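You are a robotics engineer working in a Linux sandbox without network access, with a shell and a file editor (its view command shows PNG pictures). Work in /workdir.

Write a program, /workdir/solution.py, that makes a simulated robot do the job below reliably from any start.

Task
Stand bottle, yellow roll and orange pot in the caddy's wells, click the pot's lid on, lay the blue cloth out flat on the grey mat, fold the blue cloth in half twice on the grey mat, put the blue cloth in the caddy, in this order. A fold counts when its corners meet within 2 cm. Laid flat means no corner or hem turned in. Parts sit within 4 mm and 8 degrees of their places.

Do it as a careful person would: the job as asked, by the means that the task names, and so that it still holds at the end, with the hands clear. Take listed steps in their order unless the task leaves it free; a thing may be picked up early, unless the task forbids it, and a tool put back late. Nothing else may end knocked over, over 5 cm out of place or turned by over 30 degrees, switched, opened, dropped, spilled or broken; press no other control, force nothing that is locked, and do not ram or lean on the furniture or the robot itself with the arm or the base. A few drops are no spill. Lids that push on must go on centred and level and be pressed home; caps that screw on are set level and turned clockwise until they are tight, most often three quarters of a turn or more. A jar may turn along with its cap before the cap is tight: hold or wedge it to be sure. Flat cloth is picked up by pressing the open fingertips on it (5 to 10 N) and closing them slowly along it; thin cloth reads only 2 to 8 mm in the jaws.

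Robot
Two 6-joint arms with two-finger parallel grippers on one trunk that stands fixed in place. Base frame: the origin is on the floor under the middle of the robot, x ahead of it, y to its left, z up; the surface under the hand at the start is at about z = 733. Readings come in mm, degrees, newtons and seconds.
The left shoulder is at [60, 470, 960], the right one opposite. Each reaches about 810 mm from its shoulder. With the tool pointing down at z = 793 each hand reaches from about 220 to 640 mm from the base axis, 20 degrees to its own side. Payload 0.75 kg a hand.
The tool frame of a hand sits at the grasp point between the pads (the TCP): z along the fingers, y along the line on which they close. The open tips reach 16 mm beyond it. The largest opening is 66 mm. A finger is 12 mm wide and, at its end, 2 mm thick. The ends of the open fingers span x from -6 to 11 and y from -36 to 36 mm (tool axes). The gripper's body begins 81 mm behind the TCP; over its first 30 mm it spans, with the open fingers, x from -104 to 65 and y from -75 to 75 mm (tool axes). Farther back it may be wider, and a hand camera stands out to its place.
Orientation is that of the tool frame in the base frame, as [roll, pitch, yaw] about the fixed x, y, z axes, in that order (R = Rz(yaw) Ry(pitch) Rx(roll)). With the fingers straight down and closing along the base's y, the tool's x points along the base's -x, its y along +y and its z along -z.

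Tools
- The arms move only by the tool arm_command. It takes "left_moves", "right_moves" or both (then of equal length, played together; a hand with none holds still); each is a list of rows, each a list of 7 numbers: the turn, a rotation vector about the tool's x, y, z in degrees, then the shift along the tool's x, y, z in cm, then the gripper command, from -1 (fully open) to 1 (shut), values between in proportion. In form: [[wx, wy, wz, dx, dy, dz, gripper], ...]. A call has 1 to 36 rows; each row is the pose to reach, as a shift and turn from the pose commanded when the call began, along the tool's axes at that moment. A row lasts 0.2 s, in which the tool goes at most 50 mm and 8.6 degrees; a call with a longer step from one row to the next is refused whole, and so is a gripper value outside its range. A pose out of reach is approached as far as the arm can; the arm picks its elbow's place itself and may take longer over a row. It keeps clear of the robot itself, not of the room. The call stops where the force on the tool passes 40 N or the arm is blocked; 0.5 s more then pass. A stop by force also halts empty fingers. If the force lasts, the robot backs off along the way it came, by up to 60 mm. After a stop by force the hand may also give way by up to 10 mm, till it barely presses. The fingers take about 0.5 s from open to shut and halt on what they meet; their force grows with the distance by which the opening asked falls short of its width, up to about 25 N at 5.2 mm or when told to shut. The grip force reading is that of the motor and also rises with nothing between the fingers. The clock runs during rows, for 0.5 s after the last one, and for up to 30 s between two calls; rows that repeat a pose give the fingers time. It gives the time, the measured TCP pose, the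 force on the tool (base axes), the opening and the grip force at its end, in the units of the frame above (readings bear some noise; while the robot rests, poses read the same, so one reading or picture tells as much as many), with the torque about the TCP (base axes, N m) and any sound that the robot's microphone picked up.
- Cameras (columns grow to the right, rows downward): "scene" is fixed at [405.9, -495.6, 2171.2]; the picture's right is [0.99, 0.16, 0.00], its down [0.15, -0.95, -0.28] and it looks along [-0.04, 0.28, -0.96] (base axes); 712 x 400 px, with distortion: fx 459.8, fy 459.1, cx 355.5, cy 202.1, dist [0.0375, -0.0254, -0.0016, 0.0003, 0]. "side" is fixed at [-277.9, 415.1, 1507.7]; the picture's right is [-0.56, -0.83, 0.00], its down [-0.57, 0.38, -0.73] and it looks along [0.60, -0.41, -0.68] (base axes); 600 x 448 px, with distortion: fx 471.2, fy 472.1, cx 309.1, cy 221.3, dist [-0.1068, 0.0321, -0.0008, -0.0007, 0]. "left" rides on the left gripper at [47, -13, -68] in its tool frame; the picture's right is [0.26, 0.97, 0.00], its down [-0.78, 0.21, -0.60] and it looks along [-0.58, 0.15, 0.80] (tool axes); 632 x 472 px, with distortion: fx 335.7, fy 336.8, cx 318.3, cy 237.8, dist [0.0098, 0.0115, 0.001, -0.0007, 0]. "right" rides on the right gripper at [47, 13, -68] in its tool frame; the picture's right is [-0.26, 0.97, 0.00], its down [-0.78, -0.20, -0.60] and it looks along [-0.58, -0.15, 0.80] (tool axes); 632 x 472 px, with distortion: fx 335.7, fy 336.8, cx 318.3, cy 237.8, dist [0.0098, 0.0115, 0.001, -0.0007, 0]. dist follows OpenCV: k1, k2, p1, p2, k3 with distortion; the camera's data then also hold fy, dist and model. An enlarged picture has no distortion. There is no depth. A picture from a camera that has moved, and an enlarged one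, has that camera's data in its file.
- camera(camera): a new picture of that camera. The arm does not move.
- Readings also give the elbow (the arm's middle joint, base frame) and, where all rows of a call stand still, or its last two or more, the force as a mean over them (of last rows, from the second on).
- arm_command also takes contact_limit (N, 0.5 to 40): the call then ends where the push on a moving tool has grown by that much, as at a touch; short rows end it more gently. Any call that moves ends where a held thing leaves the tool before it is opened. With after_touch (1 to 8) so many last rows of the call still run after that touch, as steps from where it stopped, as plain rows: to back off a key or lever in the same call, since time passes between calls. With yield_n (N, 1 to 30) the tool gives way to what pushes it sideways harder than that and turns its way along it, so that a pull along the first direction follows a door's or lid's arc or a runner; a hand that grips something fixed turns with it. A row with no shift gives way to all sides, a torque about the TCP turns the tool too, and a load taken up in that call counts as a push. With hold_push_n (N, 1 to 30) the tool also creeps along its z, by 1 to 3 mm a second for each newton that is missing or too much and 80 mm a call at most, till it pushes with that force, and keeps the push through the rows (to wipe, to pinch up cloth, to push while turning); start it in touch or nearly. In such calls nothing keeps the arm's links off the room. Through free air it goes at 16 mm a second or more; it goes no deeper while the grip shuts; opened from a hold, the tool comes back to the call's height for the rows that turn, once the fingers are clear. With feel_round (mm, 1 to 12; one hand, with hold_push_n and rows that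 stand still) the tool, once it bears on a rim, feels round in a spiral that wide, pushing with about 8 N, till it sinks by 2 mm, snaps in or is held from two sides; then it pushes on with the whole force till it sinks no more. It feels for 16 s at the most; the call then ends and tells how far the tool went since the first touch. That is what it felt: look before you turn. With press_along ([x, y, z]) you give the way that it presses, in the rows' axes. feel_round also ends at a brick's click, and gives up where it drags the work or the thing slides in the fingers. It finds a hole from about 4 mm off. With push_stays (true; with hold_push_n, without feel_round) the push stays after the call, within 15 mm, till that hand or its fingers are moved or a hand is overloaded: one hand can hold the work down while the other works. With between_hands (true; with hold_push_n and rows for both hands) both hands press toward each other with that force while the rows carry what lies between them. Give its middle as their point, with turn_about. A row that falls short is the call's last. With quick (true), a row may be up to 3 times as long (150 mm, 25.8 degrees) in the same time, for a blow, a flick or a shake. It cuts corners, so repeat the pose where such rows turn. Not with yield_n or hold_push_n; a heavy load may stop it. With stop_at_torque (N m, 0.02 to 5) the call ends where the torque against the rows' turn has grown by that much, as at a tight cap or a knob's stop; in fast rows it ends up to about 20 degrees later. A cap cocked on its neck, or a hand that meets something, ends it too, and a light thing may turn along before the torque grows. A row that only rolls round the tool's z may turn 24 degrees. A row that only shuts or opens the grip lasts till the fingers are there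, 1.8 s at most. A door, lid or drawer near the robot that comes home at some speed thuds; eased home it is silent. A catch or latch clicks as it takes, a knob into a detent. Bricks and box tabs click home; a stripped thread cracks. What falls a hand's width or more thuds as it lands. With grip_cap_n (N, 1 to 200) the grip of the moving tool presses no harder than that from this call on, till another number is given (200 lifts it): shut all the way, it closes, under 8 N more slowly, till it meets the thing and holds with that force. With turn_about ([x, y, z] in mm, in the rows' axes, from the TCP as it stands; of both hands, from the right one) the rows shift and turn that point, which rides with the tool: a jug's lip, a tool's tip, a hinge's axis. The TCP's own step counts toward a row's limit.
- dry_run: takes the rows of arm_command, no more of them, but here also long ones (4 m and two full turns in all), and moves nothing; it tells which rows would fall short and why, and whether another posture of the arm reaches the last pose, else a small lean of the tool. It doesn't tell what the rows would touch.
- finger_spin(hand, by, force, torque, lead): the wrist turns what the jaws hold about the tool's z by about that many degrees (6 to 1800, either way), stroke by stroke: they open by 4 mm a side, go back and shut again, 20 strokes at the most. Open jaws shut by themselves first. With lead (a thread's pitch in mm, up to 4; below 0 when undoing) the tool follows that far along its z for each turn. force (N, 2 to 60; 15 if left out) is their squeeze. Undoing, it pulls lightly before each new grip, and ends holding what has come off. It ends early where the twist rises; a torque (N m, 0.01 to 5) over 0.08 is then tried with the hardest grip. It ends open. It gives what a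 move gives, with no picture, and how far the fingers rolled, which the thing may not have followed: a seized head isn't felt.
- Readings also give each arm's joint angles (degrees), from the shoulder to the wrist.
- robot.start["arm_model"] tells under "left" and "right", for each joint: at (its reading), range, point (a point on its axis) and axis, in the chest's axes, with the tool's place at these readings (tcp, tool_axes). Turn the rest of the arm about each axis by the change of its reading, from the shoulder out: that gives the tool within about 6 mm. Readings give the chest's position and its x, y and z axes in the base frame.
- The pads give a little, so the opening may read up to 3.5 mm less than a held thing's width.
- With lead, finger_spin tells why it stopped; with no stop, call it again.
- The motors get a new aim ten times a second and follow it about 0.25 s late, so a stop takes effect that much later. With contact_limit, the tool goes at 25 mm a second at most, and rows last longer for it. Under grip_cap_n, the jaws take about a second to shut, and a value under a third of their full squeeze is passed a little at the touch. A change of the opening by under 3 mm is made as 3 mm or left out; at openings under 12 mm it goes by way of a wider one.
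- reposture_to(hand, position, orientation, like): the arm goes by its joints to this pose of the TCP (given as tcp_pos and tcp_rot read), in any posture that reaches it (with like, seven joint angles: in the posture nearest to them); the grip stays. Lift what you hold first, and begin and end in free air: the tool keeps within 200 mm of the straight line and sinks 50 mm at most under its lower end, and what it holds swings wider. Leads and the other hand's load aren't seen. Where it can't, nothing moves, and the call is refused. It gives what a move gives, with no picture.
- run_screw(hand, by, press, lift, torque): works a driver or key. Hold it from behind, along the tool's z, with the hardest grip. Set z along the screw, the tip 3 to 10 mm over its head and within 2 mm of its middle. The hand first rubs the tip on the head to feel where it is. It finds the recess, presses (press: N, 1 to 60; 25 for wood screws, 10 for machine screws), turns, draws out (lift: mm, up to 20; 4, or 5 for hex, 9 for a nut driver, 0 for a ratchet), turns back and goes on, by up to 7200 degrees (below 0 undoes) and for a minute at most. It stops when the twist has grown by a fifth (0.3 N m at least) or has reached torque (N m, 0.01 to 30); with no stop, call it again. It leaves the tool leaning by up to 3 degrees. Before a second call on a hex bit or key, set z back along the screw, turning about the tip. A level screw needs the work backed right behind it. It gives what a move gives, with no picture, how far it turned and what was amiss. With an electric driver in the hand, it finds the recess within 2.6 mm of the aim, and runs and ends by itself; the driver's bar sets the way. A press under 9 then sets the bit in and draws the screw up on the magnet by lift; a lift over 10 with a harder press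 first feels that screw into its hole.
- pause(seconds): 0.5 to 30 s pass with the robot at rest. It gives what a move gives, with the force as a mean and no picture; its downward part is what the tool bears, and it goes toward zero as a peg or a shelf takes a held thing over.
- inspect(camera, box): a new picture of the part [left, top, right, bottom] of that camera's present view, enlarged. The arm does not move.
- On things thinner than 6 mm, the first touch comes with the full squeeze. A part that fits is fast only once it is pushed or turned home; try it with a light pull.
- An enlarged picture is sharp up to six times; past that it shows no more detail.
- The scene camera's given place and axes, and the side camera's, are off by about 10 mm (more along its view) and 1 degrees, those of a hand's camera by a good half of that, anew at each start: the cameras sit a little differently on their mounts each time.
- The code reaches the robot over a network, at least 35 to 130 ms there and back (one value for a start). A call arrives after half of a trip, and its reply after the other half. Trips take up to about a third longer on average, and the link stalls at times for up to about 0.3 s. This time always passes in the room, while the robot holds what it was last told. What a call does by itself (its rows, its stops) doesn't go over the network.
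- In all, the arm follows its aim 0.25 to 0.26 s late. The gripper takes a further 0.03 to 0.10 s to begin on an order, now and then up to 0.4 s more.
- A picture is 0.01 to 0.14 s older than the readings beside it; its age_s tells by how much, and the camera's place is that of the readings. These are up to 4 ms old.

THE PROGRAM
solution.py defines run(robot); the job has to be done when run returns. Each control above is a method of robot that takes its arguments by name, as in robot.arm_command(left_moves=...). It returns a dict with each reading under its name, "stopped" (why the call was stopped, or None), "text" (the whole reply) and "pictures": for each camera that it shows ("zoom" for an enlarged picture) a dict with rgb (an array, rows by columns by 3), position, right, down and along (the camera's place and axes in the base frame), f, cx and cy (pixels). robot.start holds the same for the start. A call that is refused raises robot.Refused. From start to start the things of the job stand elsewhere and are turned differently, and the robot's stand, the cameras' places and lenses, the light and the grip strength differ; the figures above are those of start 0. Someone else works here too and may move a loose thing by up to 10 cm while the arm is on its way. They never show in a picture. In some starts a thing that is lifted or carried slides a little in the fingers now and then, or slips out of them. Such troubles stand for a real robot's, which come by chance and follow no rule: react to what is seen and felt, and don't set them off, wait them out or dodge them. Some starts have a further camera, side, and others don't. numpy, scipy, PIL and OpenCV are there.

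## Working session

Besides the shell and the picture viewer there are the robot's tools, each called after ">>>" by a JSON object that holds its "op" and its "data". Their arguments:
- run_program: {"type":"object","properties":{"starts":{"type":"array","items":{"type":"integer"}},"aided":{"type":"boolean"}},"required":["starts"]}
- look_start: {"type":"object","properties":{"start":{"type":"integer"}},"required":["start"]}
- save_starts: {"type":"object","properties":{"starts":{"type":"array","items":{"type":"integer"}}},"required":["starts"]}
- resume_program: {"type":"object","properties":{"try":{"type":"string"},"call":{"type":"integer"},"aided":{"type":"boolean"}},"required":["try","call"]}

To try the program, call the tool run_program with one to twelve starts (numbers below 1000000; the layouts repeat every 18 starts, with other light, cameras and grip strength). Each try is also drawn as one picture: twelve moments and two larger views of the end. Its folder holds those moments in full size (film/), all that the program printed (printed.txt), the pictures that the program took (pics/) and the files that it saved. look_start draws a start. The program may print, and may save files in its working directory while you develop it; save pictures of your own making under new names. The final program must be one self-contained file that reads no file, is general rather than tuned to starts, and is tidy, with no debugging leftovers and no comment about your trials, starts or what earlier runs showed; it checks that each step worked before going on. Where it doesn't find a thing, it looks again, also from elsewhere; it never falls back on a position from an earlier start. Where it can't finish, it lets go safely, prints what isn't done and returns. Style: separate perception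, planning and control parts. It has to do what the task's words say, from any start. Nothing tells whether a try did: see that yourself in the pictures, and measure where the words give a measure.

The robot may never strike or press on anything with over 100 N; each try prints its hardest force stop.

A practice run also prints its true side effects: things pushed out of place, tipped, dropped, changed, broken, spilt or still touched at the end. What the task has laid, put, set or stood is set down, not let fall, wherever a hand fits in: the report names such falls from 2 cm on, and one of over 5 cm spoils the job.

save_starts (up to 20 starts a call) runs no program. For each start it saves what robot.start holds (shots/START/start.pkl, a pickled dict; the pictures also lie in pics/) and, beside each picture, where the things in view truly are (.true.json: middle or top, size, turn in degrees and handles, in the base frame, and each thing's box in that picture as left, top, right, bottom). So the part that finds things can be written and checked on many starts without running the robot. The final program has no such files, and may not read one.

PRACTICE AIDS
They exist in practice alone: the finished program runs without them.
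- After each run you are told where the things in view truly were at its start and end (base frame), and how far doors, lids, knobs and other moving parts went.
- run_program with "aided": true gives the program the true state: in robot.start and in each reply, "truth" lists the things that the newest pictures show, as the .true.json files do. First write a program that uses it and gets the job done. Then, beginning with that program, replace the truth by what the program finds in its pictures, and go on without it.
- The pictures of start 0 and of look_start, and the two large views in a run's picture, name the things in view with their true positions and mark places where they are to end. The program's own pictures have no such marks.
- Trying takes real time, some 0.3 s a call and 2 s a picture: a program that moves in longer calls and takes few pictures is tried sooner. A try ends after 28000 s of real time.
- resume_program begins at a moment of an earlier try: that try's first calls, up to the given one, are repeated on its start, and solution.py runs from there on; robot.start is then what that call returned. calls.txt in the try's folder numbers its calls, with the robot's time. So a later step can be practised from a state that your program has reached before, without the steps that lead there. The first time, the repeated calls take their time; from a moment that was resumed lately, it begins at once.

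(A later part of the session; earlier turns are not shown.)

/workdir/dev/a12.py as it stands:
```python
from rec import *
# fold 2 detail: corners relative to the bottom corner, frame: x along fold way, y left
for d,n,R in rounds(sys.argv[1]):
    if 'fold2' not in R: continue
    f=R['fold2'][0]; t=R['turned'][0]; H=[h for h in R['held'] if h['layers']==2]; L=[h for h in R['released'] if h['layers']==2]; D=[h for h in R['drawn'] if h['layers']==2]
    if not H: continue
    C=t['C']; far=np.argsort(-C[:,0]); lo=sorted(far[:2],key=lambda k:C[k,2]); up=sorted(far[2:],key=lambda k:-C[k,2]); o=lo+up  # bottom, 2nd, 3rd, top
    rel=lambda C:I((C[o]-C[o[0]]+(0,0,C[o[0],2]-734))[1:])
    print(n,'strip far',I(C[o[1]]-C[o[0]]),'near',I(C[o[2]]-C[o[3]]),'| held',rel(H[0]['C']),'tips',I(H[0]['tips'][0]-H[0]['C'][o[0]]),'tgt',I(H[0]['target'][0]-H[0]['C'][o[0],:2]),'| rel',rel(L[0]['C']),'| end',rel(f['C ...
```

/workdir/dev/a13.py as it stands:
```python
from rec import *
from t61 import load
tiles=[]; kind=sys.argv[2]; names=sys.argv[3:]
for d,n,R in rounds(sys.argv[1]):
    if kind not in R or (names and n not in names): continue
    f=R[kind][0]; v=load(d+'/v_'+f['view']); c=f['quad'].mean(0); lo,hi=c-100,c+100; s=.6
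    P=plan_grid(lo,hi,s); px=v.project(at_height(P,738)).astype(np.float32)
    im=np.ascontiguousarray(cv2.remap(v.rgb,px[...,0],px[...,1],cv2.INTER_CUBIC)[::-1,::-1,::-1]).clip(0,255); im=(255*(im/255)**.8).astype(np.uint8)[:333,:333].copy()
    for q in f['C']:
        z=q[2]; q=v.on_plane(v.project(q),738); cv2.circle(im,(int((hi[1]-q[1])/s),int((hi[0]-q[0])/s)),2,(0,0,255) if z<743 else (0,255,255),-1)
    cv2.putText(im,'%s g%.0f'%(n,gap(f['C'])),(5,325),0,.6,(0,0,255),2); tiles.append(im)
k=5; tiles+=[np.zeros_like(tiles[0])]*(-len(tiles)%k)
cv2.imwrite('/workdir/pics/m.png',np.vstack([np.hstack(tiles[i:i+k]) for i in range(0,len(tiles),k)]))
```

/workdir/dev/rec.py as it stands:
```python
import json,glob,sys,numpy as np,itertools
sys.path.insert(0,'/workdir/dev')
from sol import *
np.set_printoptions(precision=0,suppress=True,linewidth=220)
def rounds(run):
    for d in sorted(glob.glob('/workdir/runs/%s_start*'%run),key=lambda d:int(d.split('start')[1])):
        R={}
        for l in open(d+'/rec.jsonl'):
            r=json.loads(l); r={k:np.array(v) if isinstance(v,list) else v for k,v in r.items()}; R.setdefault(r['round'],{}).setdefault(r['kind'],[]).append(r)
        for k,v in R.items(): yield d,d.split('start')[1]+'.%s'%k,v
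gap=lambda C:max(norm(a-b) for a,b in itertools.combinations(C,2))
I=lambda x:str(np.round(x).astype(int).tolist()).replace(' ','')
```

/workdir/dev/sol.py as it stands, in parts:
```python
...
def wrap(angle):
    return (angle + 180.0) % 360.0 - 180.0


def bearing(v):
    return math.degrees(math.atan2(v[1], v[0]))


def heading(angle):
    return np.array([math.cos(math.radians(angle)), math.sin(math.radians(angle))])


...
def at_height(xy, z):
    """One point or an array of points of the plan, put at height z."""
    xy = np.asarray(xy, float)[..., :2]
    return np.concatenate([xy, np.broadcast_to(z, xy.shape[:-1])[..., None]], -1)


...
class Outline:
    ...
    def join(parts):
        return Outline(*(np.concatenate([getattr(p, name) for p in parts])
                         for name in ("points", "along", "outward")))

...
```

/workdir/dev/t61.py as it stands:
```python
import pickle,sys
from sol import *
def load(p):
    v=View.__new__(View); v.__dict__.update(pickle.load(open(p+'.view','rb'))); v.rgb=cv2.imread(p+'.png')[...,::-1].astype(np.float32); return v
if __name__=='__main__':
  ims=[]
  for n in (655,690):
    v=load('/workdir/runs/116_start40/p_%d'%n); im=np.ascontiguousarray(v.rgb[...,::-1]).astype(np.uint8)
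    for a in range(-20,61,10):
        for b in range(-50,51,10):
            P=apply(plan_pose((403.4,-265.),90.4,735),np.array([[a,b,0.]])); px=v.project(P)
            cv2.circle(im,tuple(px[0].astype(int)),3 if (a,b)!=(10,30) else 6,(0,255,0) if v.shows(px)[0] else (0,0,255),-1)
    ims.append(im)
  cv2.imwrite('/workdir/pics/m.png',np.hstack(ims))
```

```bash
cd /workdir && python3 dev/ms.py 124 && grep -h "TOW\|plan_route\|RESULT stow\|Traceback\|Error" runs/124_start*/log.txt | cut -c1-150; cd dev && python3 a12.py 124
```

```text
90 
   430: .23tRRRRx .23t .56sl .65S+! .00C |509| 1=14 t=16 2=17 s=21 
   633: .26f .39t .66sl .58S+ .97C .99C .99S+x .98S+x .97S+ |773| 1=21? t=21? 2=27 s=31? 
   910: .28f .45t .41t .32sl .32sl .50t .38t .37tx .36sl .35t .29tx .29t!! .29t!! .29t!! .29tF Stopped: MISHAP the cloth has caught on the mat
91 
   380: .24t .31sl .65S+x .66S+ |453| 1=18 t=18 2=15 s=19 
   623: .26fx .27f .27t .47sl .69S+ .98C |720| 1=12? t=13? 2=14 s=22 
   849: .26f .23tx .24t .39sl .42sl .69S+ .96C .95C .95S+ .97C .97S+ .96C .98S+ .97C .96S+ .99C .99S+ .98C .98S+ .98C 1146 Stopped: the cloth could not be laid flat. Not in the c
92 
   374: .18t .39tx .39t .46sl .48slx .48slx .49S+x .49t .31tx .31tx .31t .31t .41t .31t .41t .32tx .32slx .32t .33t .38t 699 Stopped: the cloth could not be laid flat. Not in the ca
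93 
   394: .23tx .23tx .23tx .22tx .22t .45sl!! .62S+ .00C |518| 1=13 t=12 2=12 s=11 
   627: .26fx .26f .28t .27t .43sl .50S+ .89S- .98C .98S+ .97C .97C .97S+ .98C .98C .98S+x .96S+ .96C .96S+ .99C .99C 916 Stopped: the cloth could not be laid flat. Not in the ca
95 
   399: .23tx .23tx .23tx .22tx .22t .32t .32tx .33t .39sl .37sl .37t .63S+ .69S+ .99S-x .98C |636|x 
   650: .97S- |669| 1=8 t=7 2=15 s=17 
   790: .26f .48t .47t .47sl .62S+! .98S-x .96C .97S- .99C |924| 1=14 t=14 2=16 s=20
96F 
   383: .26tx .26tx .27t .42sl .64S+x .64S+x .65S+ .98S- .99C |514| 1=14 t=14? 2=23? s=23 
   639: .26f .35t .50t .33tx .33sl .47t .28tx .28t .44sl .50S+ .95C .95S- .97S+ |841| 1=13 t=14 2=32? s=41
97 
   389: .25tx .25t .37sl .44S+ .85S-x .90S-x .91S-x .92t .46t .43sl .57S+ .97C .97S- |597| 1=10? t=10x 
   698: .49t .35t .53sl .57S+ .99S- |784| 1=8 t=9 2=17 s=18 
   905: .26fx .27f .33t .28tx .28t .42sl .46S+ |1023| 1=11 t=11x
98 
   370: .21t .31t .37sl .50S+ .78S- .98C .99C .99S- .00C .00S+ |524| 1=14? t=15? 2=24 s=21 
   674: .25f .50t .51sl .49S+!! .65S+ |759| 1=9 t=8 2=23 s=20 
   900: .24f .23t .35t .47t .48sl .91S- .99C .99S- .00C .99S+ .99C .00S- .00S+ .98S- |1112| 1=14 t=14 2=17 s=14
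99 
   337: .29t .38slx .38sl .63S+x .63S+x .63S+ .99S- |453| 1=8 t=9 2=15 s=20 
   587: .26fx .26f .32t .53t .35slx .33sl .72S+! |703| 1=16 t=15 2=28? s=22 
   834: .26f .42t .28t .43sl .51S+ .85S-x .84S- .99S- |960| 1=10?R t=8? 2=158
101 
   376: .24t .46slRRRRR .39sl .46S+x .49S+ .74S+ .97C .96S- |518| 1=4 t=4 2=10 s=13 
   659: .24f .39t .47t .47t .50sl .47S+x .46S+ .72S+x .69S+ .97S- .99C |834| 1=12 t=13 2=16 s=13 
   951: .25f .29t .35t .45slRRR .39sl .83S- .95C .94C .94C .95S- .96C .96S+ .97S+ .94C .94S+ .95C |1184| 1=14 t=15? 2=21 s=20
104 
   438: .19t .38t .39t .46t .60t .53sl .72S+ |548| 1=12 t=13 2=18 s=18 
   673: .27f .27t .40sl .53S+ .95C .95C .96C .98S+ .96C .97S+ .95C .96S+ .96S+x .91S+ .93C .94C .94S+ .95C .95C .95S+ 971 Stopped: the cloth could not be laid flat. Not in the ca
105 
   384: .26t .38slx .37slx .38sl .70S+ .00C .99S- |496| 1=4 t=4 2=62? 
   612: .25t .18tx .18tx .19t .41tx .41t .40t .44sl .37S+ .43sl .42sl .51S+ .98S- |832| 1=12 t=12? 2=17 s=22
     .plan_route 9 [ 393.  -15. -140.]
     .plan_route 9 [ 391.  -17. -140.]
TOW True lean 0 got {'left': 55.9, 'right': 4.4}
RESULT stow 13 True overhang 9
     .plan_route 9 [ 395.   -7. -138.]
     .plan_route 9 [ 392.  -11. -138.]
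TOW True lean 0 got {'left': 56.2, 'right': 3.3}
RESULT stow 13 True overhang 1
     .plan_route 9 [ 396.   -2. -151.]
     .plan_route 10 [ 391.  -10. -140.]
TOW True lean 0 got {'left': 56.2, 'right': 3.7}
RESULT stow 20 True overhang 2
     .plan_route 23 [ 402.  -10. -135.]
     .plan_route 11 [ 542.  -54. -135.]
     .plan_route 8 [ 543.  -51. -134.]
     .plan_route 8 [ 546.  -54. -134.]
TOW True lean 0 got {'left': 56.2, 'right': 3.6}
RESULT stow 18 True overhang -3
Traceback (most recent call last):
TOW True lean 0 got {'left': 55.8, 'right': 3.2}
RESULT stow 22 True overhang -2
     .plan_route 15 [ 378.  -28. -125.]
     .plan_route 15 [ 370.  -25. -125.]
TOW True lean 0 got {'left': 56.2, 'right': 3.4}
RESULT stow 21 True overhang -0
     .plan_route 15 [ 383.   -8. -134.]
     .plan_route 15 [ 370.   -9. -134.]
TOW True lean 0 got {'left': 56.2, 'right': 3.4}
RESULT stow 31 False overhang 0
     .plan_route 171 [ 396.  -20. -131.]
     .plan_route 39 [ 555.  -50. -110.]
     .plan_route 34 [ 558.  -48. -108.]
     .plan_route 32 [548. -50. -97.]
TOW True lean 0 got {'left': 56.5, 'right': 3.2}
RESULT stow 19 True overhang 4
     .plan_route 189 [ 401.  -24. -138.]
     .plan_route 37 [537. -50. -91.]
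     .plan_route 31 [539. -50. -97.]
     .plan_route 33 [542. -50. -97.]
TOW True lean 0 got {'left': 56.5, 'right': 4.0}
RESULT stow 22 True overhang 11
Traceback (most recent call last):
Traceback (most recent call last):
TOW True lean 0 got {'left': 55.9, 'right': 2.7}
RESULT stow 11 True overhang 1
Traceback (most recent call last):
TOW True lean 0 got {'left': 56.3, 'right': 2.9}
RESULT stow 17 True overhang -8
     .plan_route 7 [ 418.  -41. -130.]
     .plan_route 7 [ 437.  -47. -130.]
TOW True lean 0 got {'left': 55.7, 'right': 4.2}
RESULT stow 20 True overhang 2
     .plan_route 48 [ 432.  -21. -137.]
     .plan_route 266 [549.  10. -89.]
TOW True lean 8 got {'left': 56.2, 'right': 2.7}
RESULT stow 23 True overhang 18
     .plan_route 73 [ 445.   -3. -102.]
     .plan_route 269 [546.  11. -88.]
TOW True lean 0 got {'left': 55.5, 'right': 3.0}
RESULT stow 41 True overhang 15
     .plan_route 17 [ 397.  -16. -131.]
     .plan_route 10 [ 496.  -55. -131.]
TOW True lean 0 got {'left': 55.9, 'right': 3.0}
RESULT stow 18 True overhang -9
     .plan_route 100 [ 429.  -23. -134.]
     .plan_route 103 [549. -20. -98.]
TOW True lean 0 got {'left': 55.6, 'right': 3.1}
RESULT stow 21 True overhang 5
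     .plan_route 123 [ 433.  -15. -143.]
     .plan_route 116 [546. -14. -96.]
TOW True lean 0 got {'left': 56.0, 'right': 2.4}
RESULT stow 20 True overhang 18
     .plan_route 116 [ 383.  -21. -131.]
     .plan_route 133 [544.  -9. -97.]
TOW True lean 0 got {'left': 56.3, 'right': 2.8}
RESULT stow 14 True overhang 8
     .plan_route 264 [ 387.  -12. -134.]
     .plan_route 46 [535. -28. -95.]
     .plan_route 40 [537. -26. -96.]
     .plan_route 39 [538. -29. -96.]
TOW True lean 0 got {'left': 56.1, 'right': 3.3}
RESULT stow 20 True overhang -0
     .plan_route 273 [ 395.   -8. -131.]
     .plan_route 44 [538. -30. -96.]
     .plan_route 39 [539. -23. -96.]
     .plan_route 38 [538. -30. -96.]
TOW True lean 0 got {'left': 56.4, 'right': 3.0}
RESULT stow 22 True overhang -4
90.0 strip far [-3,15,4] near [11,-5,2] | held [[-8,16,5],[-22,1,12],[-22,5,8]] tips [-23,-7,11] tgt [-4,14] | rel [[-8,16,5],[-7,1,6],[-13,5,6]] | end [[-8,15,5],[-6,0,6],[-12,5,6]] 17 613
90.1 strip far [-3,15,14] near [6,4,0] | held [[-3,16,7],[-16,-11,21],[-17,-12,10]] tips [-17,-21,12] tgt [3,-3] | rel [[-3,16,6],[1,-9,6],[-14,-11,8]] | end [[-4,16,5],[0,-8,7],[-13,-9,8]] 27 887
91.0 strip far [1,-17,6] near [3,-11,2] | held [[0,-17,8],[-19,-23,22],[-19,-16,19]] tips [-21,-20,12] tgt [0,0] | rel [[1,-17,9],[2,-16,11],[-10,-11,7]] | end [[2,-15,4],[4,-14,6],[-9,-9,5]] 15 586
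91.1 strip far [6,-5,10] near [3,-6,2] | held [[5,-5,7],[-15,-6,16],[-15,-3,4]] tips [-19,-15,9] tgt [4,-1] | rel [[6,-5,7],[0,-7,7],[-10,-3,6]] | end [[6,-5,8],[0,-6,8],[-8,-2,7]] 14 811
93.0 strip far [-3,5,1] near [5,3,10] | held [[-4,6,4],[-24,-8,29],[-25,-14,14]] tips [-26,-18,10] tgt [-4,4] | rel [[-4,6,2],[0,-1,4],[-13,-4,11]] | end [[-3,6,2],[-1,1,4],[-10,0,8]] 12 605
95.1 strip far [0,-5,3] near [5,-3,4] | held [[-1,-5,3],[-21,-6,22],[-22,-5,18]] tips [-22,-20,15] tgt [-2,0] | rel [[-1,-5,2],[3,-8,3],[-8,-9,8]] | end [[0,-5,2],[3,-8,3],[-8,-8,10]] 15 767
95.2 strip far [3,-12,7] near [9,2,9] | held [[5,-10,10],[-9,-7,26],[-10,-18,11]] tips [-11,-20,13] tgt [13,-6] | rel [[8,-8,3],[14,-5,5],[1,-18,13]] | end [[8,-8,2],[13,-5,4],[8,-8,12]] 16 1048
96.0 strip far [0,-10,10] near [7,4,5] | held [[3,-8,4],[-12,-1,17],[-20,-5,18]] tips [-21,-25,14] tgt [0,-8] | rel [[3,-8,3],[18,-1,2],[8,-1,20]] | end [[3,-8,3],[23,-1,0],[13,4,10]] 23 617
96.1 strip far [-4,13,0] near [-7,-4,3] | held [[-8,9,0],[-22,-6,20],[-24,1,20]] tips [-22,-9,13] tgt [-7,11] | rel [[-8,10,0],[-15,0,20],[-21,7,19]] | end [[-8,9,0],[-1,-2,5],[1,17,28]] 32 952
97.1 strip far [6,-6,1] near [8,-1,1] | held [[6,-6,6],[-18,2,16],[-25,-1,15]] tips [-21,-14,11] tgt [5,3] | rel [[6,-7,6],[-1,0,6],[-8,0,7]] | end [[6,-6,6],[-1,0,5],[-9,1,5]] 17 881
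98.0 strip far [0,-3,3] near [5,-9,11] | held [[6,-5,1],[-26,-8,23],[-27,-13,9]] tips [-26,-16,13] tgt [6,3] | rel [[7,-5,3],[9,-11,2],[-11,-4,16]] | end [[6,-5,3],[11,-12,1],[-7,0,12]] 24 654
98.1 strip far [5,-6,1] near [0,-2,2] | held [[5,-7,1],[-28,-15,19],[-28,-10,18]] tips [-28,-18,12] tgt [4,0] | rel [[5,-7,2],[7,-17,5],[-15,-13,10]] | end [[5,-7,2],[8,-17,3],[-14,-13,10]] 23 878
98.2 strip far [-7,12,0] near [2,-3,4] | held [[-7,12,1],[-23,3,25],[-25,5,16]] tips [-24,-8,10] tgt [0,10] | rel [[-6,10,6],[-1,3,7],[-16,4,6]] | end [[-7,11,6],[-1,4,6],[-16,6,6]] 17 1218
99.0 strip far [3,-8,1] near [0,-1,2] | held [[3,-7,1],[-19,-5,22],[-20,-4,19]] tips [-22,-21,16] tgt [2,-1] | rel [[3,-7,1],[2,-4,3],[-8,2,13]] | end [[3,-7,1],[1,-3,2],[-6,3,7]] 15 552
99.1 strip far [7,-12,5] near [3,-1,2] | held [[9,-11,2],[-14,-6,21],[-16,-4,8]] tips [-16,-18,12] tgt [5,0] | rel [[9,-12,5],[25,-10,6],[6,-11,10]] | end [[9,-12,4],[26,-10,2],[7,-11,8]] 28 797
99.2 strip far [-7,3,1] near [4,-7,1] | held [[-7,3,0],[-118,-104,4],[-26,-2,13]] tips [-29,-9,10] tgt [-3,6] | rel [[-7,3,1],[-122,-101,3],[-17,4,4]] | end [[-7,3,1],[-122,-101,3],[-15,6,4]] 158 1098
101.0 strip far [0,-3,3] near [2,-1,2] | held [[-2,-3,9],[-16,-9,21],[-17,-13,13]] tips [-20,-18,5] tgt [0,-4] | rel [[0,-3,5],[1,-10,5],[-7,-11,9]] | end [[1,-3,4],[2,-10,4],[-4,-4,7]] 10 640
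101.1 strip far [5,-11,4] near [7,-3,6] | held [[6,-10,3],[-17,-9,27],[-19,-9,18]] tips [-22,-22,14] tgt [4,-1] | rel [[7,-11,3],[7,-9,4],[-2,-13,11]] | end [[6,-12,3],[7,-9,5],[-1,-13,9]] 16 932
101.2 strip far [-7,6,1] near [2,-8,12] | held [[-6,9,0],[-19,6,32],[-26,9,24]] tips [-29,-10,10] tgt [-3,8] | rel [[-6,9,3],[1,8,1],[-13,12,20]] | end [[-6,9,2],[3,9,0],[-7,18,11]] 21 1287
104.0 strip far [4,-12,2] near [2,-7,2] | held [[5,-12,2],[-25,-7,26],[-26,-1,19]] tips [-28,-13,15] tgt [-3,7] | rel [[4,-11,2],[3,-7,3],[-11,0,9]] | end [[4,-11,2],[4,-7,3],[-10,0,6]] 18 637
105.0 strip far [0,-4,1] near [2,3,1] | held [[1,-5,1],[-26,0,24],[-27,-5,19]] tips [-29,-13,11] tgt [-1,2] | rel [[2,-5,1],[14,-4,0],[-43,-2,21]] | end [[2,-5,1],[14,-4,0],[-46,0,17]] 62 612
105.1 strip far [2,-9,7] near [-3,-6,3] | held [[0,-9,9],[-18,-1,17],[-18,5,17]] tips [-23,-12,14] tgt [-2,2] | rel [[1,-9,8],[0,-5,8],[-10,2,14]] | end [[1,-9,7],[0,-4,8],[-9,4,11]] 17 926
```

```bash
cd /workdir/dev && python3 a13.py 124 fold2 && cp ../pics/m.png ../pics/m1.png && python3 a13.py 124 stowed && cp ../pics/m.png ../pics/m2.png
```

```text
(no output)
```

View /workdir/pics/m1.png

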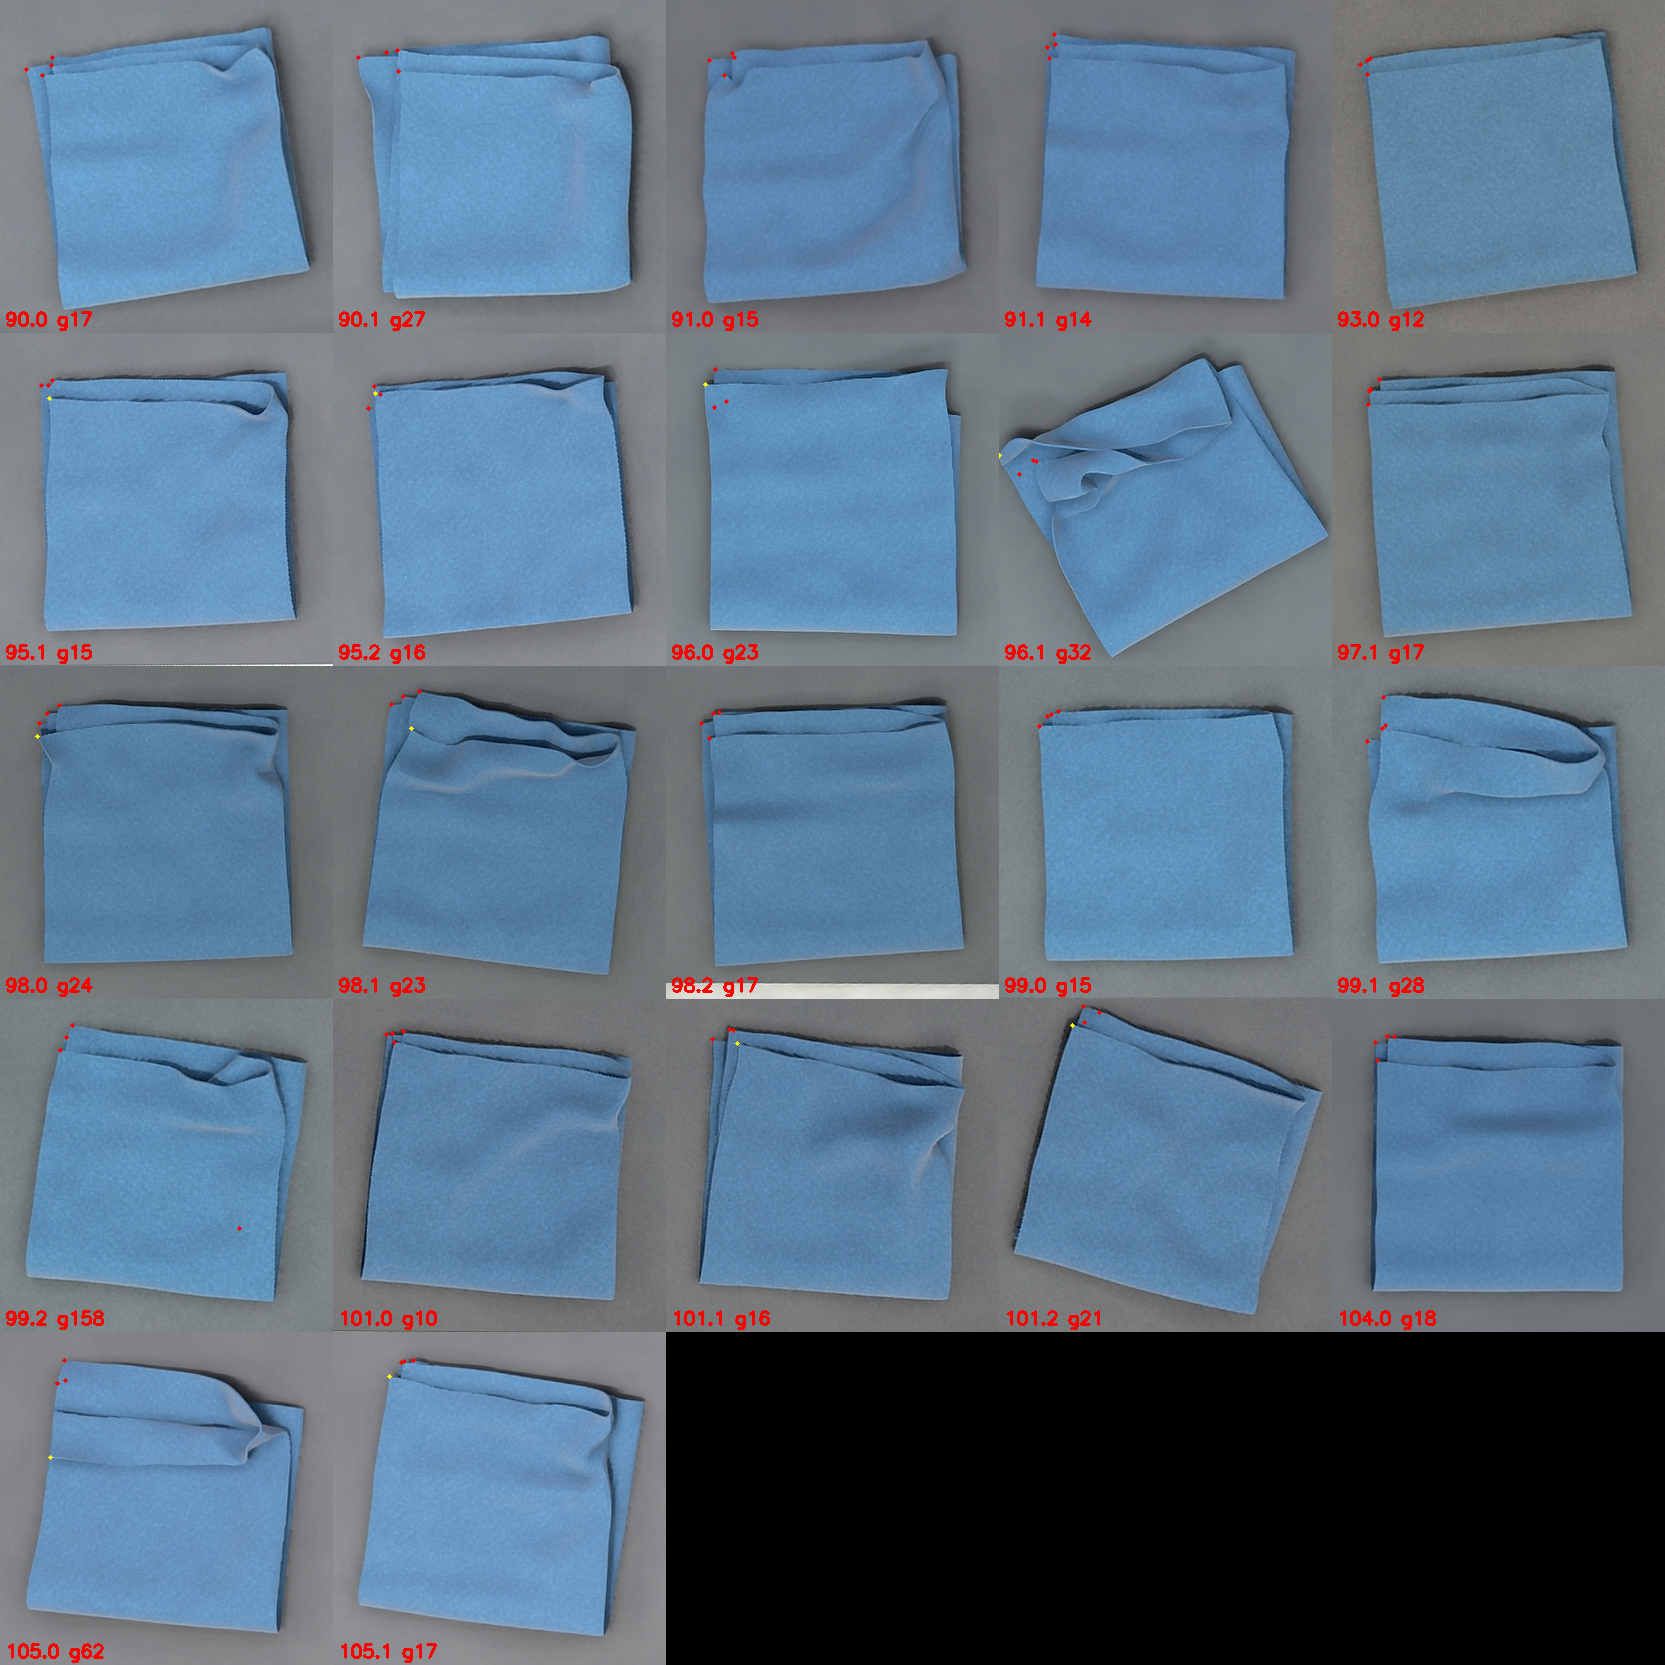

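View /workdir/pics/m2.png

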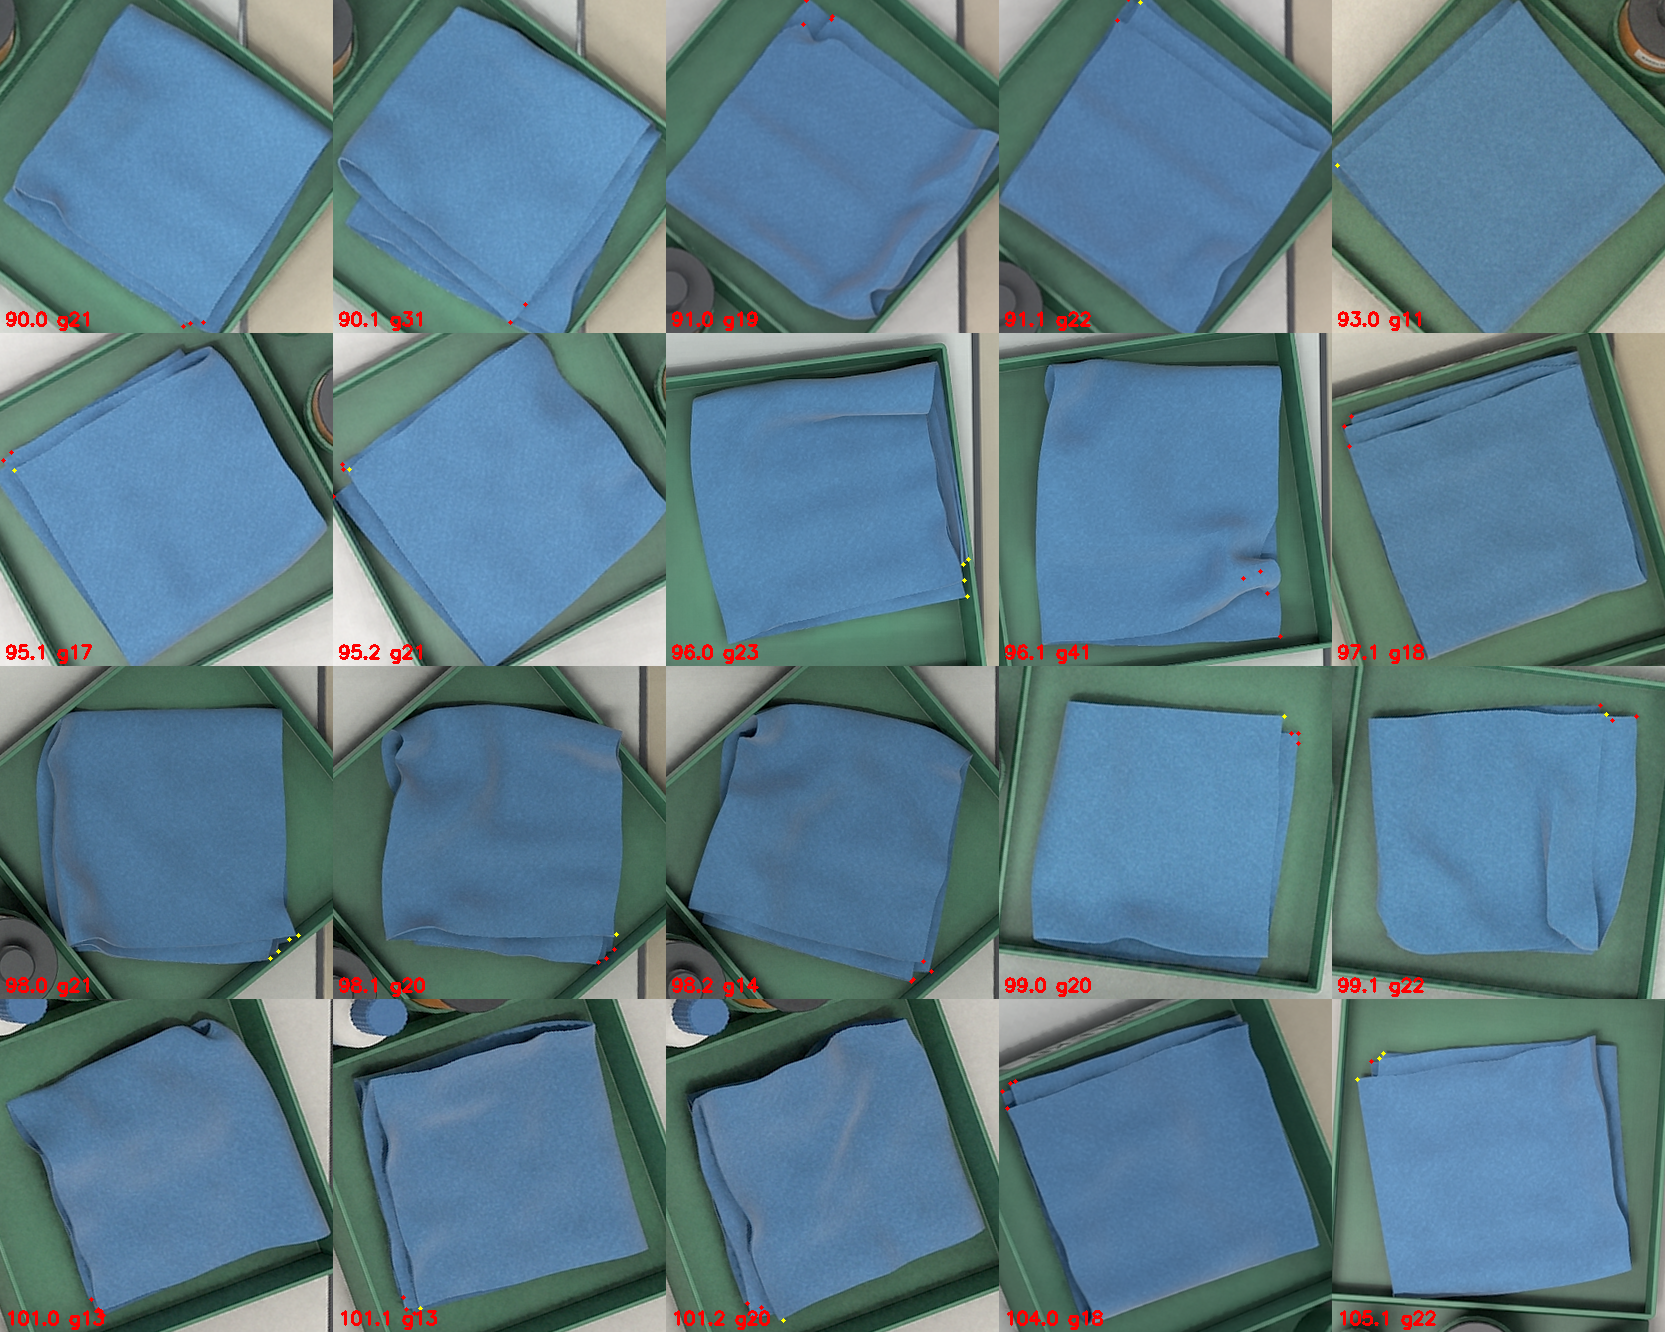

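```bash
cd /workdir/dev && cat > a15.py <<'EOF'
from rec import *
# fold 1 detail per end; frame: x along fold way, y = outward for that end
rows=[]
for run in sys.argv[1:]:
  for d,n,R in rounds(run):
    if 'fold1' not in R: continue
    f=R['fold1'][0]; H=[h for h in R['held'] if h['layers']==1]; L=[h for h in R['released'] if h['layers']==1]; D=[h for h in R['drawn'] if h['layers']==1]
    if not H: continue
    C=R['flat'][0]['C']; far=np.argsort(-C[:,0]); lo=sorted(far[:2],key=lambda k:-C[k,1]); up=sorted(far[2:],key=lambda k:-C[k,1])
    h=H[0]; way=bearing(h['target'][1]-h['target'][0])+90; Rm=np.array([[*heading(way),0],[*heading(way+90),0],[0,0,1]])
    o='%6s %s '%(n,''.join('ABCD'[k] for k in lo+up))
    P=[p for p in R['pinch'] if p['view']>=R['flat'][0]['view'] and p['ok']][0]['ps']
    for e in (0,1):
        T=lambda v:I(Rm@v); b=h['C'][lo[e]]
        o+='| y%4d l%3d g%.1f tgt%-8s tips%-13s flap%-13s drag%-9s rel%-13s end%-13s'%(wrap(P[e]['yaw']),P[e]['lean'],P[e]['got'],I((Rm@(at_height(h['target'][e],0)-b))[:2]),T(h['tips'][e]-b),T(h['C'][up[e]]-h['tips'][e]),I((Rm@(f['C'][lo[e]]-b))[:2]),T(L[0]['C'][up[e]]-L[0]['C'][lo[e]]),T(f['C'][up[e]]-f['C'][lo[e]]))
    print(o)
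EOF
python3 a15.py 124 119
```

```text
  90.0 CBDA | y -88 l  0 g1.5 tgt[-3,0]   tips[-19,-24,8]   flap[1,7,6]       drag[-2,-2]   rel[-3,-15,2]    end[-4,-12,2]   | y  91 l  4 g1.9 tgt[0,1]    tips[-23,11,1]    flap[1,-16,-3]    drag[0,1]     rel[-14,-2,-4]   end[-14,-1,-3]  
  90.1 ADBC | y -89 l  0 g1.9 tgt[-1,-2]  tips[-22,-16,0]   flap[1,13,8]      drag[-9,0]    rel[-3,-6,1]     end[4,-6,0]     | y  90 l  4 g1.9 tgt[-1,1]   tips[-25,17,6]    flap[2,-18,9]     drag[5,4]     rel[-21,2,30]    end[15,4,14]    
  91.0 DACB | y -91 l  0 g1.1 tgt[-2,-1]  tips[-18,-19,7]   flap[2,12,0]      drag[1,-3]    rel[-13,-5,2]    end[-11,-4,3]   | y  88 l  4 g0.7 tgt[-1,2]   tips[-23,16,0]    flap[2,-9,8]      drag[-1,1]    rel[-16,0,8]     end[-17,-2,6]   
  91.1 ADBC | y -87 l  0 g1.8 tgt[-2,-1]  tips[-21,-24,10]  flap[2,11,9]      drag[0,-4]    rel[-6,-6,2]     end[-5,-3,2]    | y  92 l  8 g1.8 tgt[-2,0]   tips[-19,10,8]    flap[2,-22,10]    drag[-2,-1]   rel[-7,-9,13]    end[-5,-7,9]    
  93.0 CBDA | y -88 l  0 g2.4 tgt[-2,0]   tips[-19,-22,6]   flap[3,10,0]      drag[0,-3]    rel[-8,-11,14]   end[4,-5,11]    | y  91 l  4 g1.9 tgt[-2,-1]  tips[-16,9,-6]    flap[2,-17,6]     drag[1,-1]    rel[-7,-4,-2]    end[-6,-3,-1]   
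  95.1 BCAD | y -89 l  0 g1.4 tgt[1,0]    tips[-19,-22,-4]  flap[2,15,12]     drag[-1,3]    rel[-3,-5,4]     end[-2,-6,5]    | y  90 l  8 g1.4 tgt[-1,4]   tips[-20,19,4]    flap[3,-14,13]    drag[-2,1]    rel[-6,1,2]      end[-5,0,3]     
  95.2 BCAD | y -93 l  0 g1.8 tgt[-3,-4]  tips[-13,-20,2]   flap[4,9,11]      drag[-1,-2]   rel[1,-11,8]     end[4,-9,8]     | y  86 l  4 g1.8 tgt[-1,2]   tips[-27,18,5]    flap[1,-7,-2]     drag[0,2]     rel[-23,12,7]    end[-11,-2,8]   
  96.0 BACD | y -87 l  0 g1.9 tgt[-2,-2]  tips[-14,-18,-1]  flap[2,9,10]      drag[-1,-2]   rel[1,-9,5]      end[4,-7,5]     | y  92 l  4 g1.8 tgt[0,3]    tips[-21,15,0]    flap[1,-9,0]      drag[0,1]     rel[-18,7,3]     end[-11,-2,9]   
  96.1 DACB | y -88 l  0 g1.9 tgt[1,0]    tips[-12,-23,0]   flap[2,22,6]      drag[0,-1]    rel[4,-4,-1]     end[4,-6,-1]    | y  91 l  8 g1.6 tgt[-1,3]   tips[-19,17,7]    flap[1,-10,9]     drag[-2,1]    rel[-11,-1,0]    end[-12,-4,0]   
  97.0 BACD | y -88 l  0 g1.9 tgt[0,-1]   tips[-16,-23,0]   flap[1,8,1]       drag[0,-3]    rel[-3,-5,-1]    end[0,-2,2]     | y  91 l  4 g1.9 tgt[1,2]    tips[-22,10,5]    flap[0,-12,12]    drag[-1,3]    rel[-10,-2,0]    end[-9,-3,1]    
  97.1 ABDC | y -89 l  0 g1.5 tgt[4,-2]   tips[-13,-25,-2]  flap[2,17,12]     drag[2,-2]    rel[2,-8,-1]     end[1,-8,0]     | y  90 l  4 g1.9 tgt[1,1]    tips[-18,11,0]    flap[0,-13,10]    drag[0,1]     rel[-7,-4,0]     end[-5,-6,1]    Traceback (most recent call last):
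  File "/workdir/dev/a15.py", line 15, in <module>
    o+='| y%4d l%3d g%.1f tgt%-8s tips%-13s flap%-13s drag%-9s rel%-13s end%-13s'%(wrap(P[e]['yaw']),P[e]['lean'],P[e]['got'],I((Rm@(at_height(h['target'][e],0)-b))[:2]),T(h['tips'][e]-b),T(h['C'][up[e]]-h['tips'][e]),I((Rm@(f['C'][lo[e]]-b))[:2]),T(L[0]['C'][up[e]]-L[0]['C'][lo[e]]),T(f['C'][up[e]]-f['C'][lo[e]]))
                                                                                        ~^^^
IndexError: index 1 is out of bounds for axis 0 with size 1
```

```bash
cd /workdir/dev && sed -i "s/if p\['view'\]>=R\['flat'\]\[0\]\['view'\] and p\['ok'\]\]/if p['n']>=R['flat'][0]['n'] and p['ok']]/" a15.py && python3 a15.py 124 119 | tail -n +12 | sed 's/drag\[[^]]*\] *//g; s/  */ /g'
```

```text
 97.2 CDBA | y -91 l 0 g1.5 tgt[-1,-1] tips[-21,-23,4] flap[1,12,6] rel[-5,-10,3] end[-4,-10,1] | y 88 l 4 g1.1 tgt[-1,1] tips[-18,9,11] flap[10,-8,-10] rel[-7,1,2] end[-7,-1,1] 
 98.0 CBDA | y -90 l 0 g1.8 tgt[4,-1] tips[-19,-26,8] flap[-1,16,6] rel[-9,-8,13] end[-8,-6,11] | y 89 l 4 g1.8 tgt[-2,-1] tips[-18,8,7] flap[1,-12,10] rel[-3,-2,4] end[-3,1,3] 
 98.1 BACD | y -86 l 0 g1.8 tgt[3,-1] tips[-12,-20,-2] flap[0,12,2] rel[-3,-2,0] end[-2,-1,1] | y 93 l 0 g1.8 tgt[-1,0] tips[-20,9,6] flap[1,-15,6] rel[-6,-6,2] end[-7,-6,1] 
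 98.2 ADBC | y -88 l 0 g1.8 tgt[2,-4] tips[-17,-21,4] flap[0,5,12] rel[-4,-8,2] end[-3,-3,4] | y 91 l 4 g1.8 tgt[2,0] tips[-24,11,1] flap[1,-18,2] rel[-12,-6,1] end[-12,-7,1] 
 99.0 DACB | y -90 l 0 g1.8 tgt[-3,2] tips[-16,-20,1] flap[3,16,10] rel[-3,0,6] end[-2,-1,3] | y 89 l 4 g1.8 tgt[-2,2] tips[-23,15,8] flap[3,-18,13] rel[-7,-2,3] end[-7,-3,1] 
 99.1 DACB | y -89 l 0 g1.8 tgt[0,1] tips[-11,-17,2] flap[3,11,0] rel[-1,-4,-1] end[0,-3,1] | y 90 l 4 g1.2 tgt[-1,2] tips[-16,14,7] flap[1,-12,10] rel[-13,-5,11] end[-12,-9,6] 
 99.2 ADBC | y -90 l 0 g1.8 tgt[-1,2] tips[-17,-16,4] flap[3,7,13] rel[3,-8,-1] end[2,-10,-3] | y 89 l 4 g1.8 tgt[-1,2] tips[-17,11,5] flap[-3,-15,7] rel[-2,-6,1] end[-1,-7,-1] 
 101.0 DACB | y -95 l 0 g1.5 tgt[-2,-2] tips[-14,-24,4] flap[3,17,9] rel[-1,-6,5] end[0,-3,3] | y 84 l 8 g1.9 tgt[0,4] tips[-21,21,1] flap[1,-3,19] rel[-4,6,14] end[-2,0,3] 
 101.1 ADBC | y -90 l 0 g1.5 tgt[-1,-3] tips[-18,-22,-2] flap[4,14,13] rel[-4,-7,4] end[-3,-7,6] | y 89 l 4 g1.5 tgt[-1,4] tips[-21,15,3] flap[3,-6,-2] rel[-12,-3,2] end[-11,-5,3] 
 101.2 ADBC | y -86 l 0 g1.9 tgt[-2,-2] tips[-19,-20,8] flap[1,9,-1] rel[-16,-10,11] end[-7,-4,12] | y 93 l 4 g1.5 tgt[2,-1] tips[-12,1,-6] flap[2,-9,12] rel[-6,-7,-2] end[-6,-8,-1] 
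 104.0 CBDA | y -88 l 0 g1.8 tgt[-3,-1] tips[-22,-21,8] flap[2,17,5] rel[-7,-4,6] end[-6,-2,2] | y 91 l 0 g1.8 tgt[-8,-8] tips[-24,1,6] flap[3,-7,-3] rel[-16,-4,1] end[-12,-3,1] 
 105.0 DACB | y -89 l 0 g1.4 tgt[1,-1] tips[-11,-16,-4] flap[3,14,12] rel[2,-5,1] end[4,-2,1] | y 90 l 4 g1.8 tgt[-2,3] tips[-27,23,8] flap[2,-8,18] rel[-4,1,2] end[-3,0,2] 
 105.1 DCAB | y -91 l 0 g1.8 tgt[-3,0] tips[-22,-19,8] flap[2,15,2] rel[-8,1,4] end[-6,2,3] | y 88 l 4 g1.4 tgt[0,5] tips[-19,13,3] flap[-1,-18,10] rel[-9,-2,7] end[-9,-3,7] 
 62.0 CDBA | y -89 l 0 g1.6 tgt[0,-1] tips[-16,-18,4] flap[2,16,13] rel[-4,-1,9] end[-3,-2,8] | y 90 l 4 g1.6 tgt[-2,-1] tips[-17,11,0] flap[3,-10,11] rel[-4,-2,0] end[-2,-3,1] 
 62.1 BCAD | y -88 l 0 g1.9 tgt[-1,-2] tips[-17,-16,5] flap[0,12,11] rel[-4,-4,4] end[-1,-1,5] | y 91 l 4 g1.6 tgt[-2,2] tips[-23,15,8] flap[3,-12,12] rel[-9,1,2] end[-8,1,2] 
 63.0 DACB | y -93 l 0 g1.9 tgt[2,1] tips[-16,-10,0] flap[2,6,1] rel[6,1,11] end[21,-6,4] | y 86 l 4 g1.7 tgt[1,1] tips[-15,13,2] flap[2,-14,3] rel[-3,0,3] end[-2,2,3] 
 64.0 BCAD | y -89 l 0 g1.8 tgt[-3,2] tips[-21,-10,6] flap[2,15,12] rel[-2,-1,18] end[9,-2,9] | y 90 l 8 g1.8 tgt[2,2] tips[-10,26,0] flap[3,-14,8] rel[-5,5,3] end[-5,3,2] 
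 64.1 ADBC | y -89 l 0 g1.8 tgt[-5,-2] tips[-23,-22,5] flap[3,10,14] rel[-8,-5,10] end[-8,-4,6] | y 90 l 8 g1.8 tgt[-1,3] tips[-17,17,1] flap[2,-14,9] rel[-3,3,2] end[-2,0,2] 
 67.0 BACD | y -91 l 0 g1.9 tgt[-1,-1] tips[-13,-19,7] flap[3,14,11] rel[6,-2,1] end[7,0,1] | y 88 l 4 g1.9 tgt[0,3] tips[-17,16,2] flap[2,-10,13] rel[-3,2,1] end[-4,-1,0] 
 67.1 BCAD | y -89 l 0 g1.7 tgt[-1,0] tips[-17,-18,4] flap[2,11,11] rel[2,-6,1] end[2,-6,1] | y 90 l 8 g1.9 tgt[-1,0] tips[-22,17,7] flap[4,-17,11] rel[-8,0,2] end[-8,1,2] 
 70.0 ADBC | y -87 l 0 g1.5 tgt[-1,-3] tips[-14,-17,6] flap[0,15,12] rel[-1,-4,11] end[1,-5,9] | y 92 l 0 g2.0 tgt[5,0] tips[-11,10,-4] flap[0,-12,-4] rel[-8,-3,-4] end[-5,-6,-2] 
 70.1 CDBA | y -88 l 0 g1.5 tgt[-1,-1] tips[-15,-16,3] flap[1,8,14] rel[1,-7,1] end[1,-7,1] | y 91 l 0 g1.8 tgt[-1,0] tips[-16,12,4] flap[2,-7,4] rel[-3,-3,5] end[-1,-5,3] 
 71.0 BACD | y -87 l 0 g1.8 tgt[-2,-1] tips[-17,-16,4] flap[2,17,12] rel[0,1,2] end[0,2,2] | y 92 l 4 g1.8 tgt[0,4] tips[-18,19,9] flap[1,-11,11] rel[-8,4,6] end[-8,1,7] 
 71.1 BACD | y -82 l 0 g1.6 tgt[0,0] tips[-19,-12,-2] flap[2,11,12] rel[-7,6,-3] end[-6,7,-2] | y 97 l 0 g1.6 tgt[-2,2] tips[-19,15,9] flap[2,-10,5] rel[-1,6,7] end[0,6,4] 
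 72.0 CBDA | y -90 l 0 g1.8 tgt[-2,-2] tips[-19,-18,3] flap[4,5,11] rel[-5,-7,1] end[-4,-3,2] | y 89 l 0 g1.8 tgt[-2,1] tips[-16,9,1] flap[3,-13,-7] rel[-10,-4,-4] end[-10,-4,-3] 
 72.1 DCAB | y -90 l 0 g1.8 tgt[2,-2] tips[-11,-20,-6] flap[3,16,0] rel[-9,-3,-3] end[-4,-1,0] | y 89 l 4 g1.1 tgt[0,3] tips[-10,19,5] flap[1,-11,8] rel[-4,2,6] end[-3,-2,4] 
 73.0 CDBA | y -91 l 0 g1.6 tgt[-1,-1] tips[-17,-16,7] flap[3,11,14] rel[0,-3,3] end[0,0,4] | y 88 l 4 g2.2 tgt[1,0] tips[-23,12,-3] flap[0,-15,8] rel[14,5,-3] end[16,8,-5] 
 73.1 CDBA | y -81 l 0 g1.6 tgt[0,1] tips[-17,-12,8] flap[1,5,2] rel[-14,-6,8] end[-6,2,10] | y 98 l 0 g1.6 tgt[5,2] tips[-10,8,-5] flap[1,-10,11] rel[1,-1,3] end[2,-1,2] 
 74.0 CDBA | y -90 l 0 g1.5 tgt[0,0] tips[-15,-16,7] flap[3,11,13] rel[-2,-3,9] end[-3,-4,7] | y 89 l 8 g1.5 tgt[0,1] tips[-15,12,1] flap[2,-17,10] rel[-2,-7,1] end[1,-5,2] 
 74.1 BACD | y -88 l 0 g1.9 tgt[3,1] tips[-10,-10,-2] flap[2,10,10] rel[2,-1,2] end[3,-1,2] | y 91 l 0 g1.9 tgt[0,4] tips[-23,16,-1] flap[2,-8,0] rel[-19,8,2] end[-11,-1,6] 
 74.2 DCAB | y -88 l 0 g1.9 tgt[-2,-3] tips[-9,-20,7] flap[3,5,11] rel[13,-9,4] end[13,-10,1] | y 91 l 4 g2.2 tgt[2,4] tips[-13,16,-2] flap[2,-4,-4] rel[-20,14,1] end[-8,-1,4] 
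 77.0 CBDA | y -92 l 0 g1.6 tgt[-4,-1] tips[-22,-16,9] flap[2,9,7] rel[19,-8,5] end[19,-8,4] | y 87 l 0 g1.9 tgt[-1,0] tips[-20,12,0] flap[4,-15,12] rel[11,-7,-1] end[21,-1,-5] 
 77.1 DACB | y -90 l 0 g1.8 tgt[4,4] tips[-12,-11,-7] flap[2,8,11] rel[0,0,2] end[-2,-3,-1] | y 89 l 4 g1.8 tgt[-2,-1] tips[-22,11,6] flap[4,-16,14] rel[-7,-6,0] end[-7,-5,0] 
 77.2 DCAB | y -93 l 0 g1.1 tgt[-4,-1] tips[-17,-15,7] flap[-1,13,-1] rel[-8,-3,6] end[0,-4,2] | y 86 l 4 g1.8 tgt[-1,3] tips[-22,17,1] flap[2,-12,8] rel[-11,0,3] end[-10,-4,2] 
```

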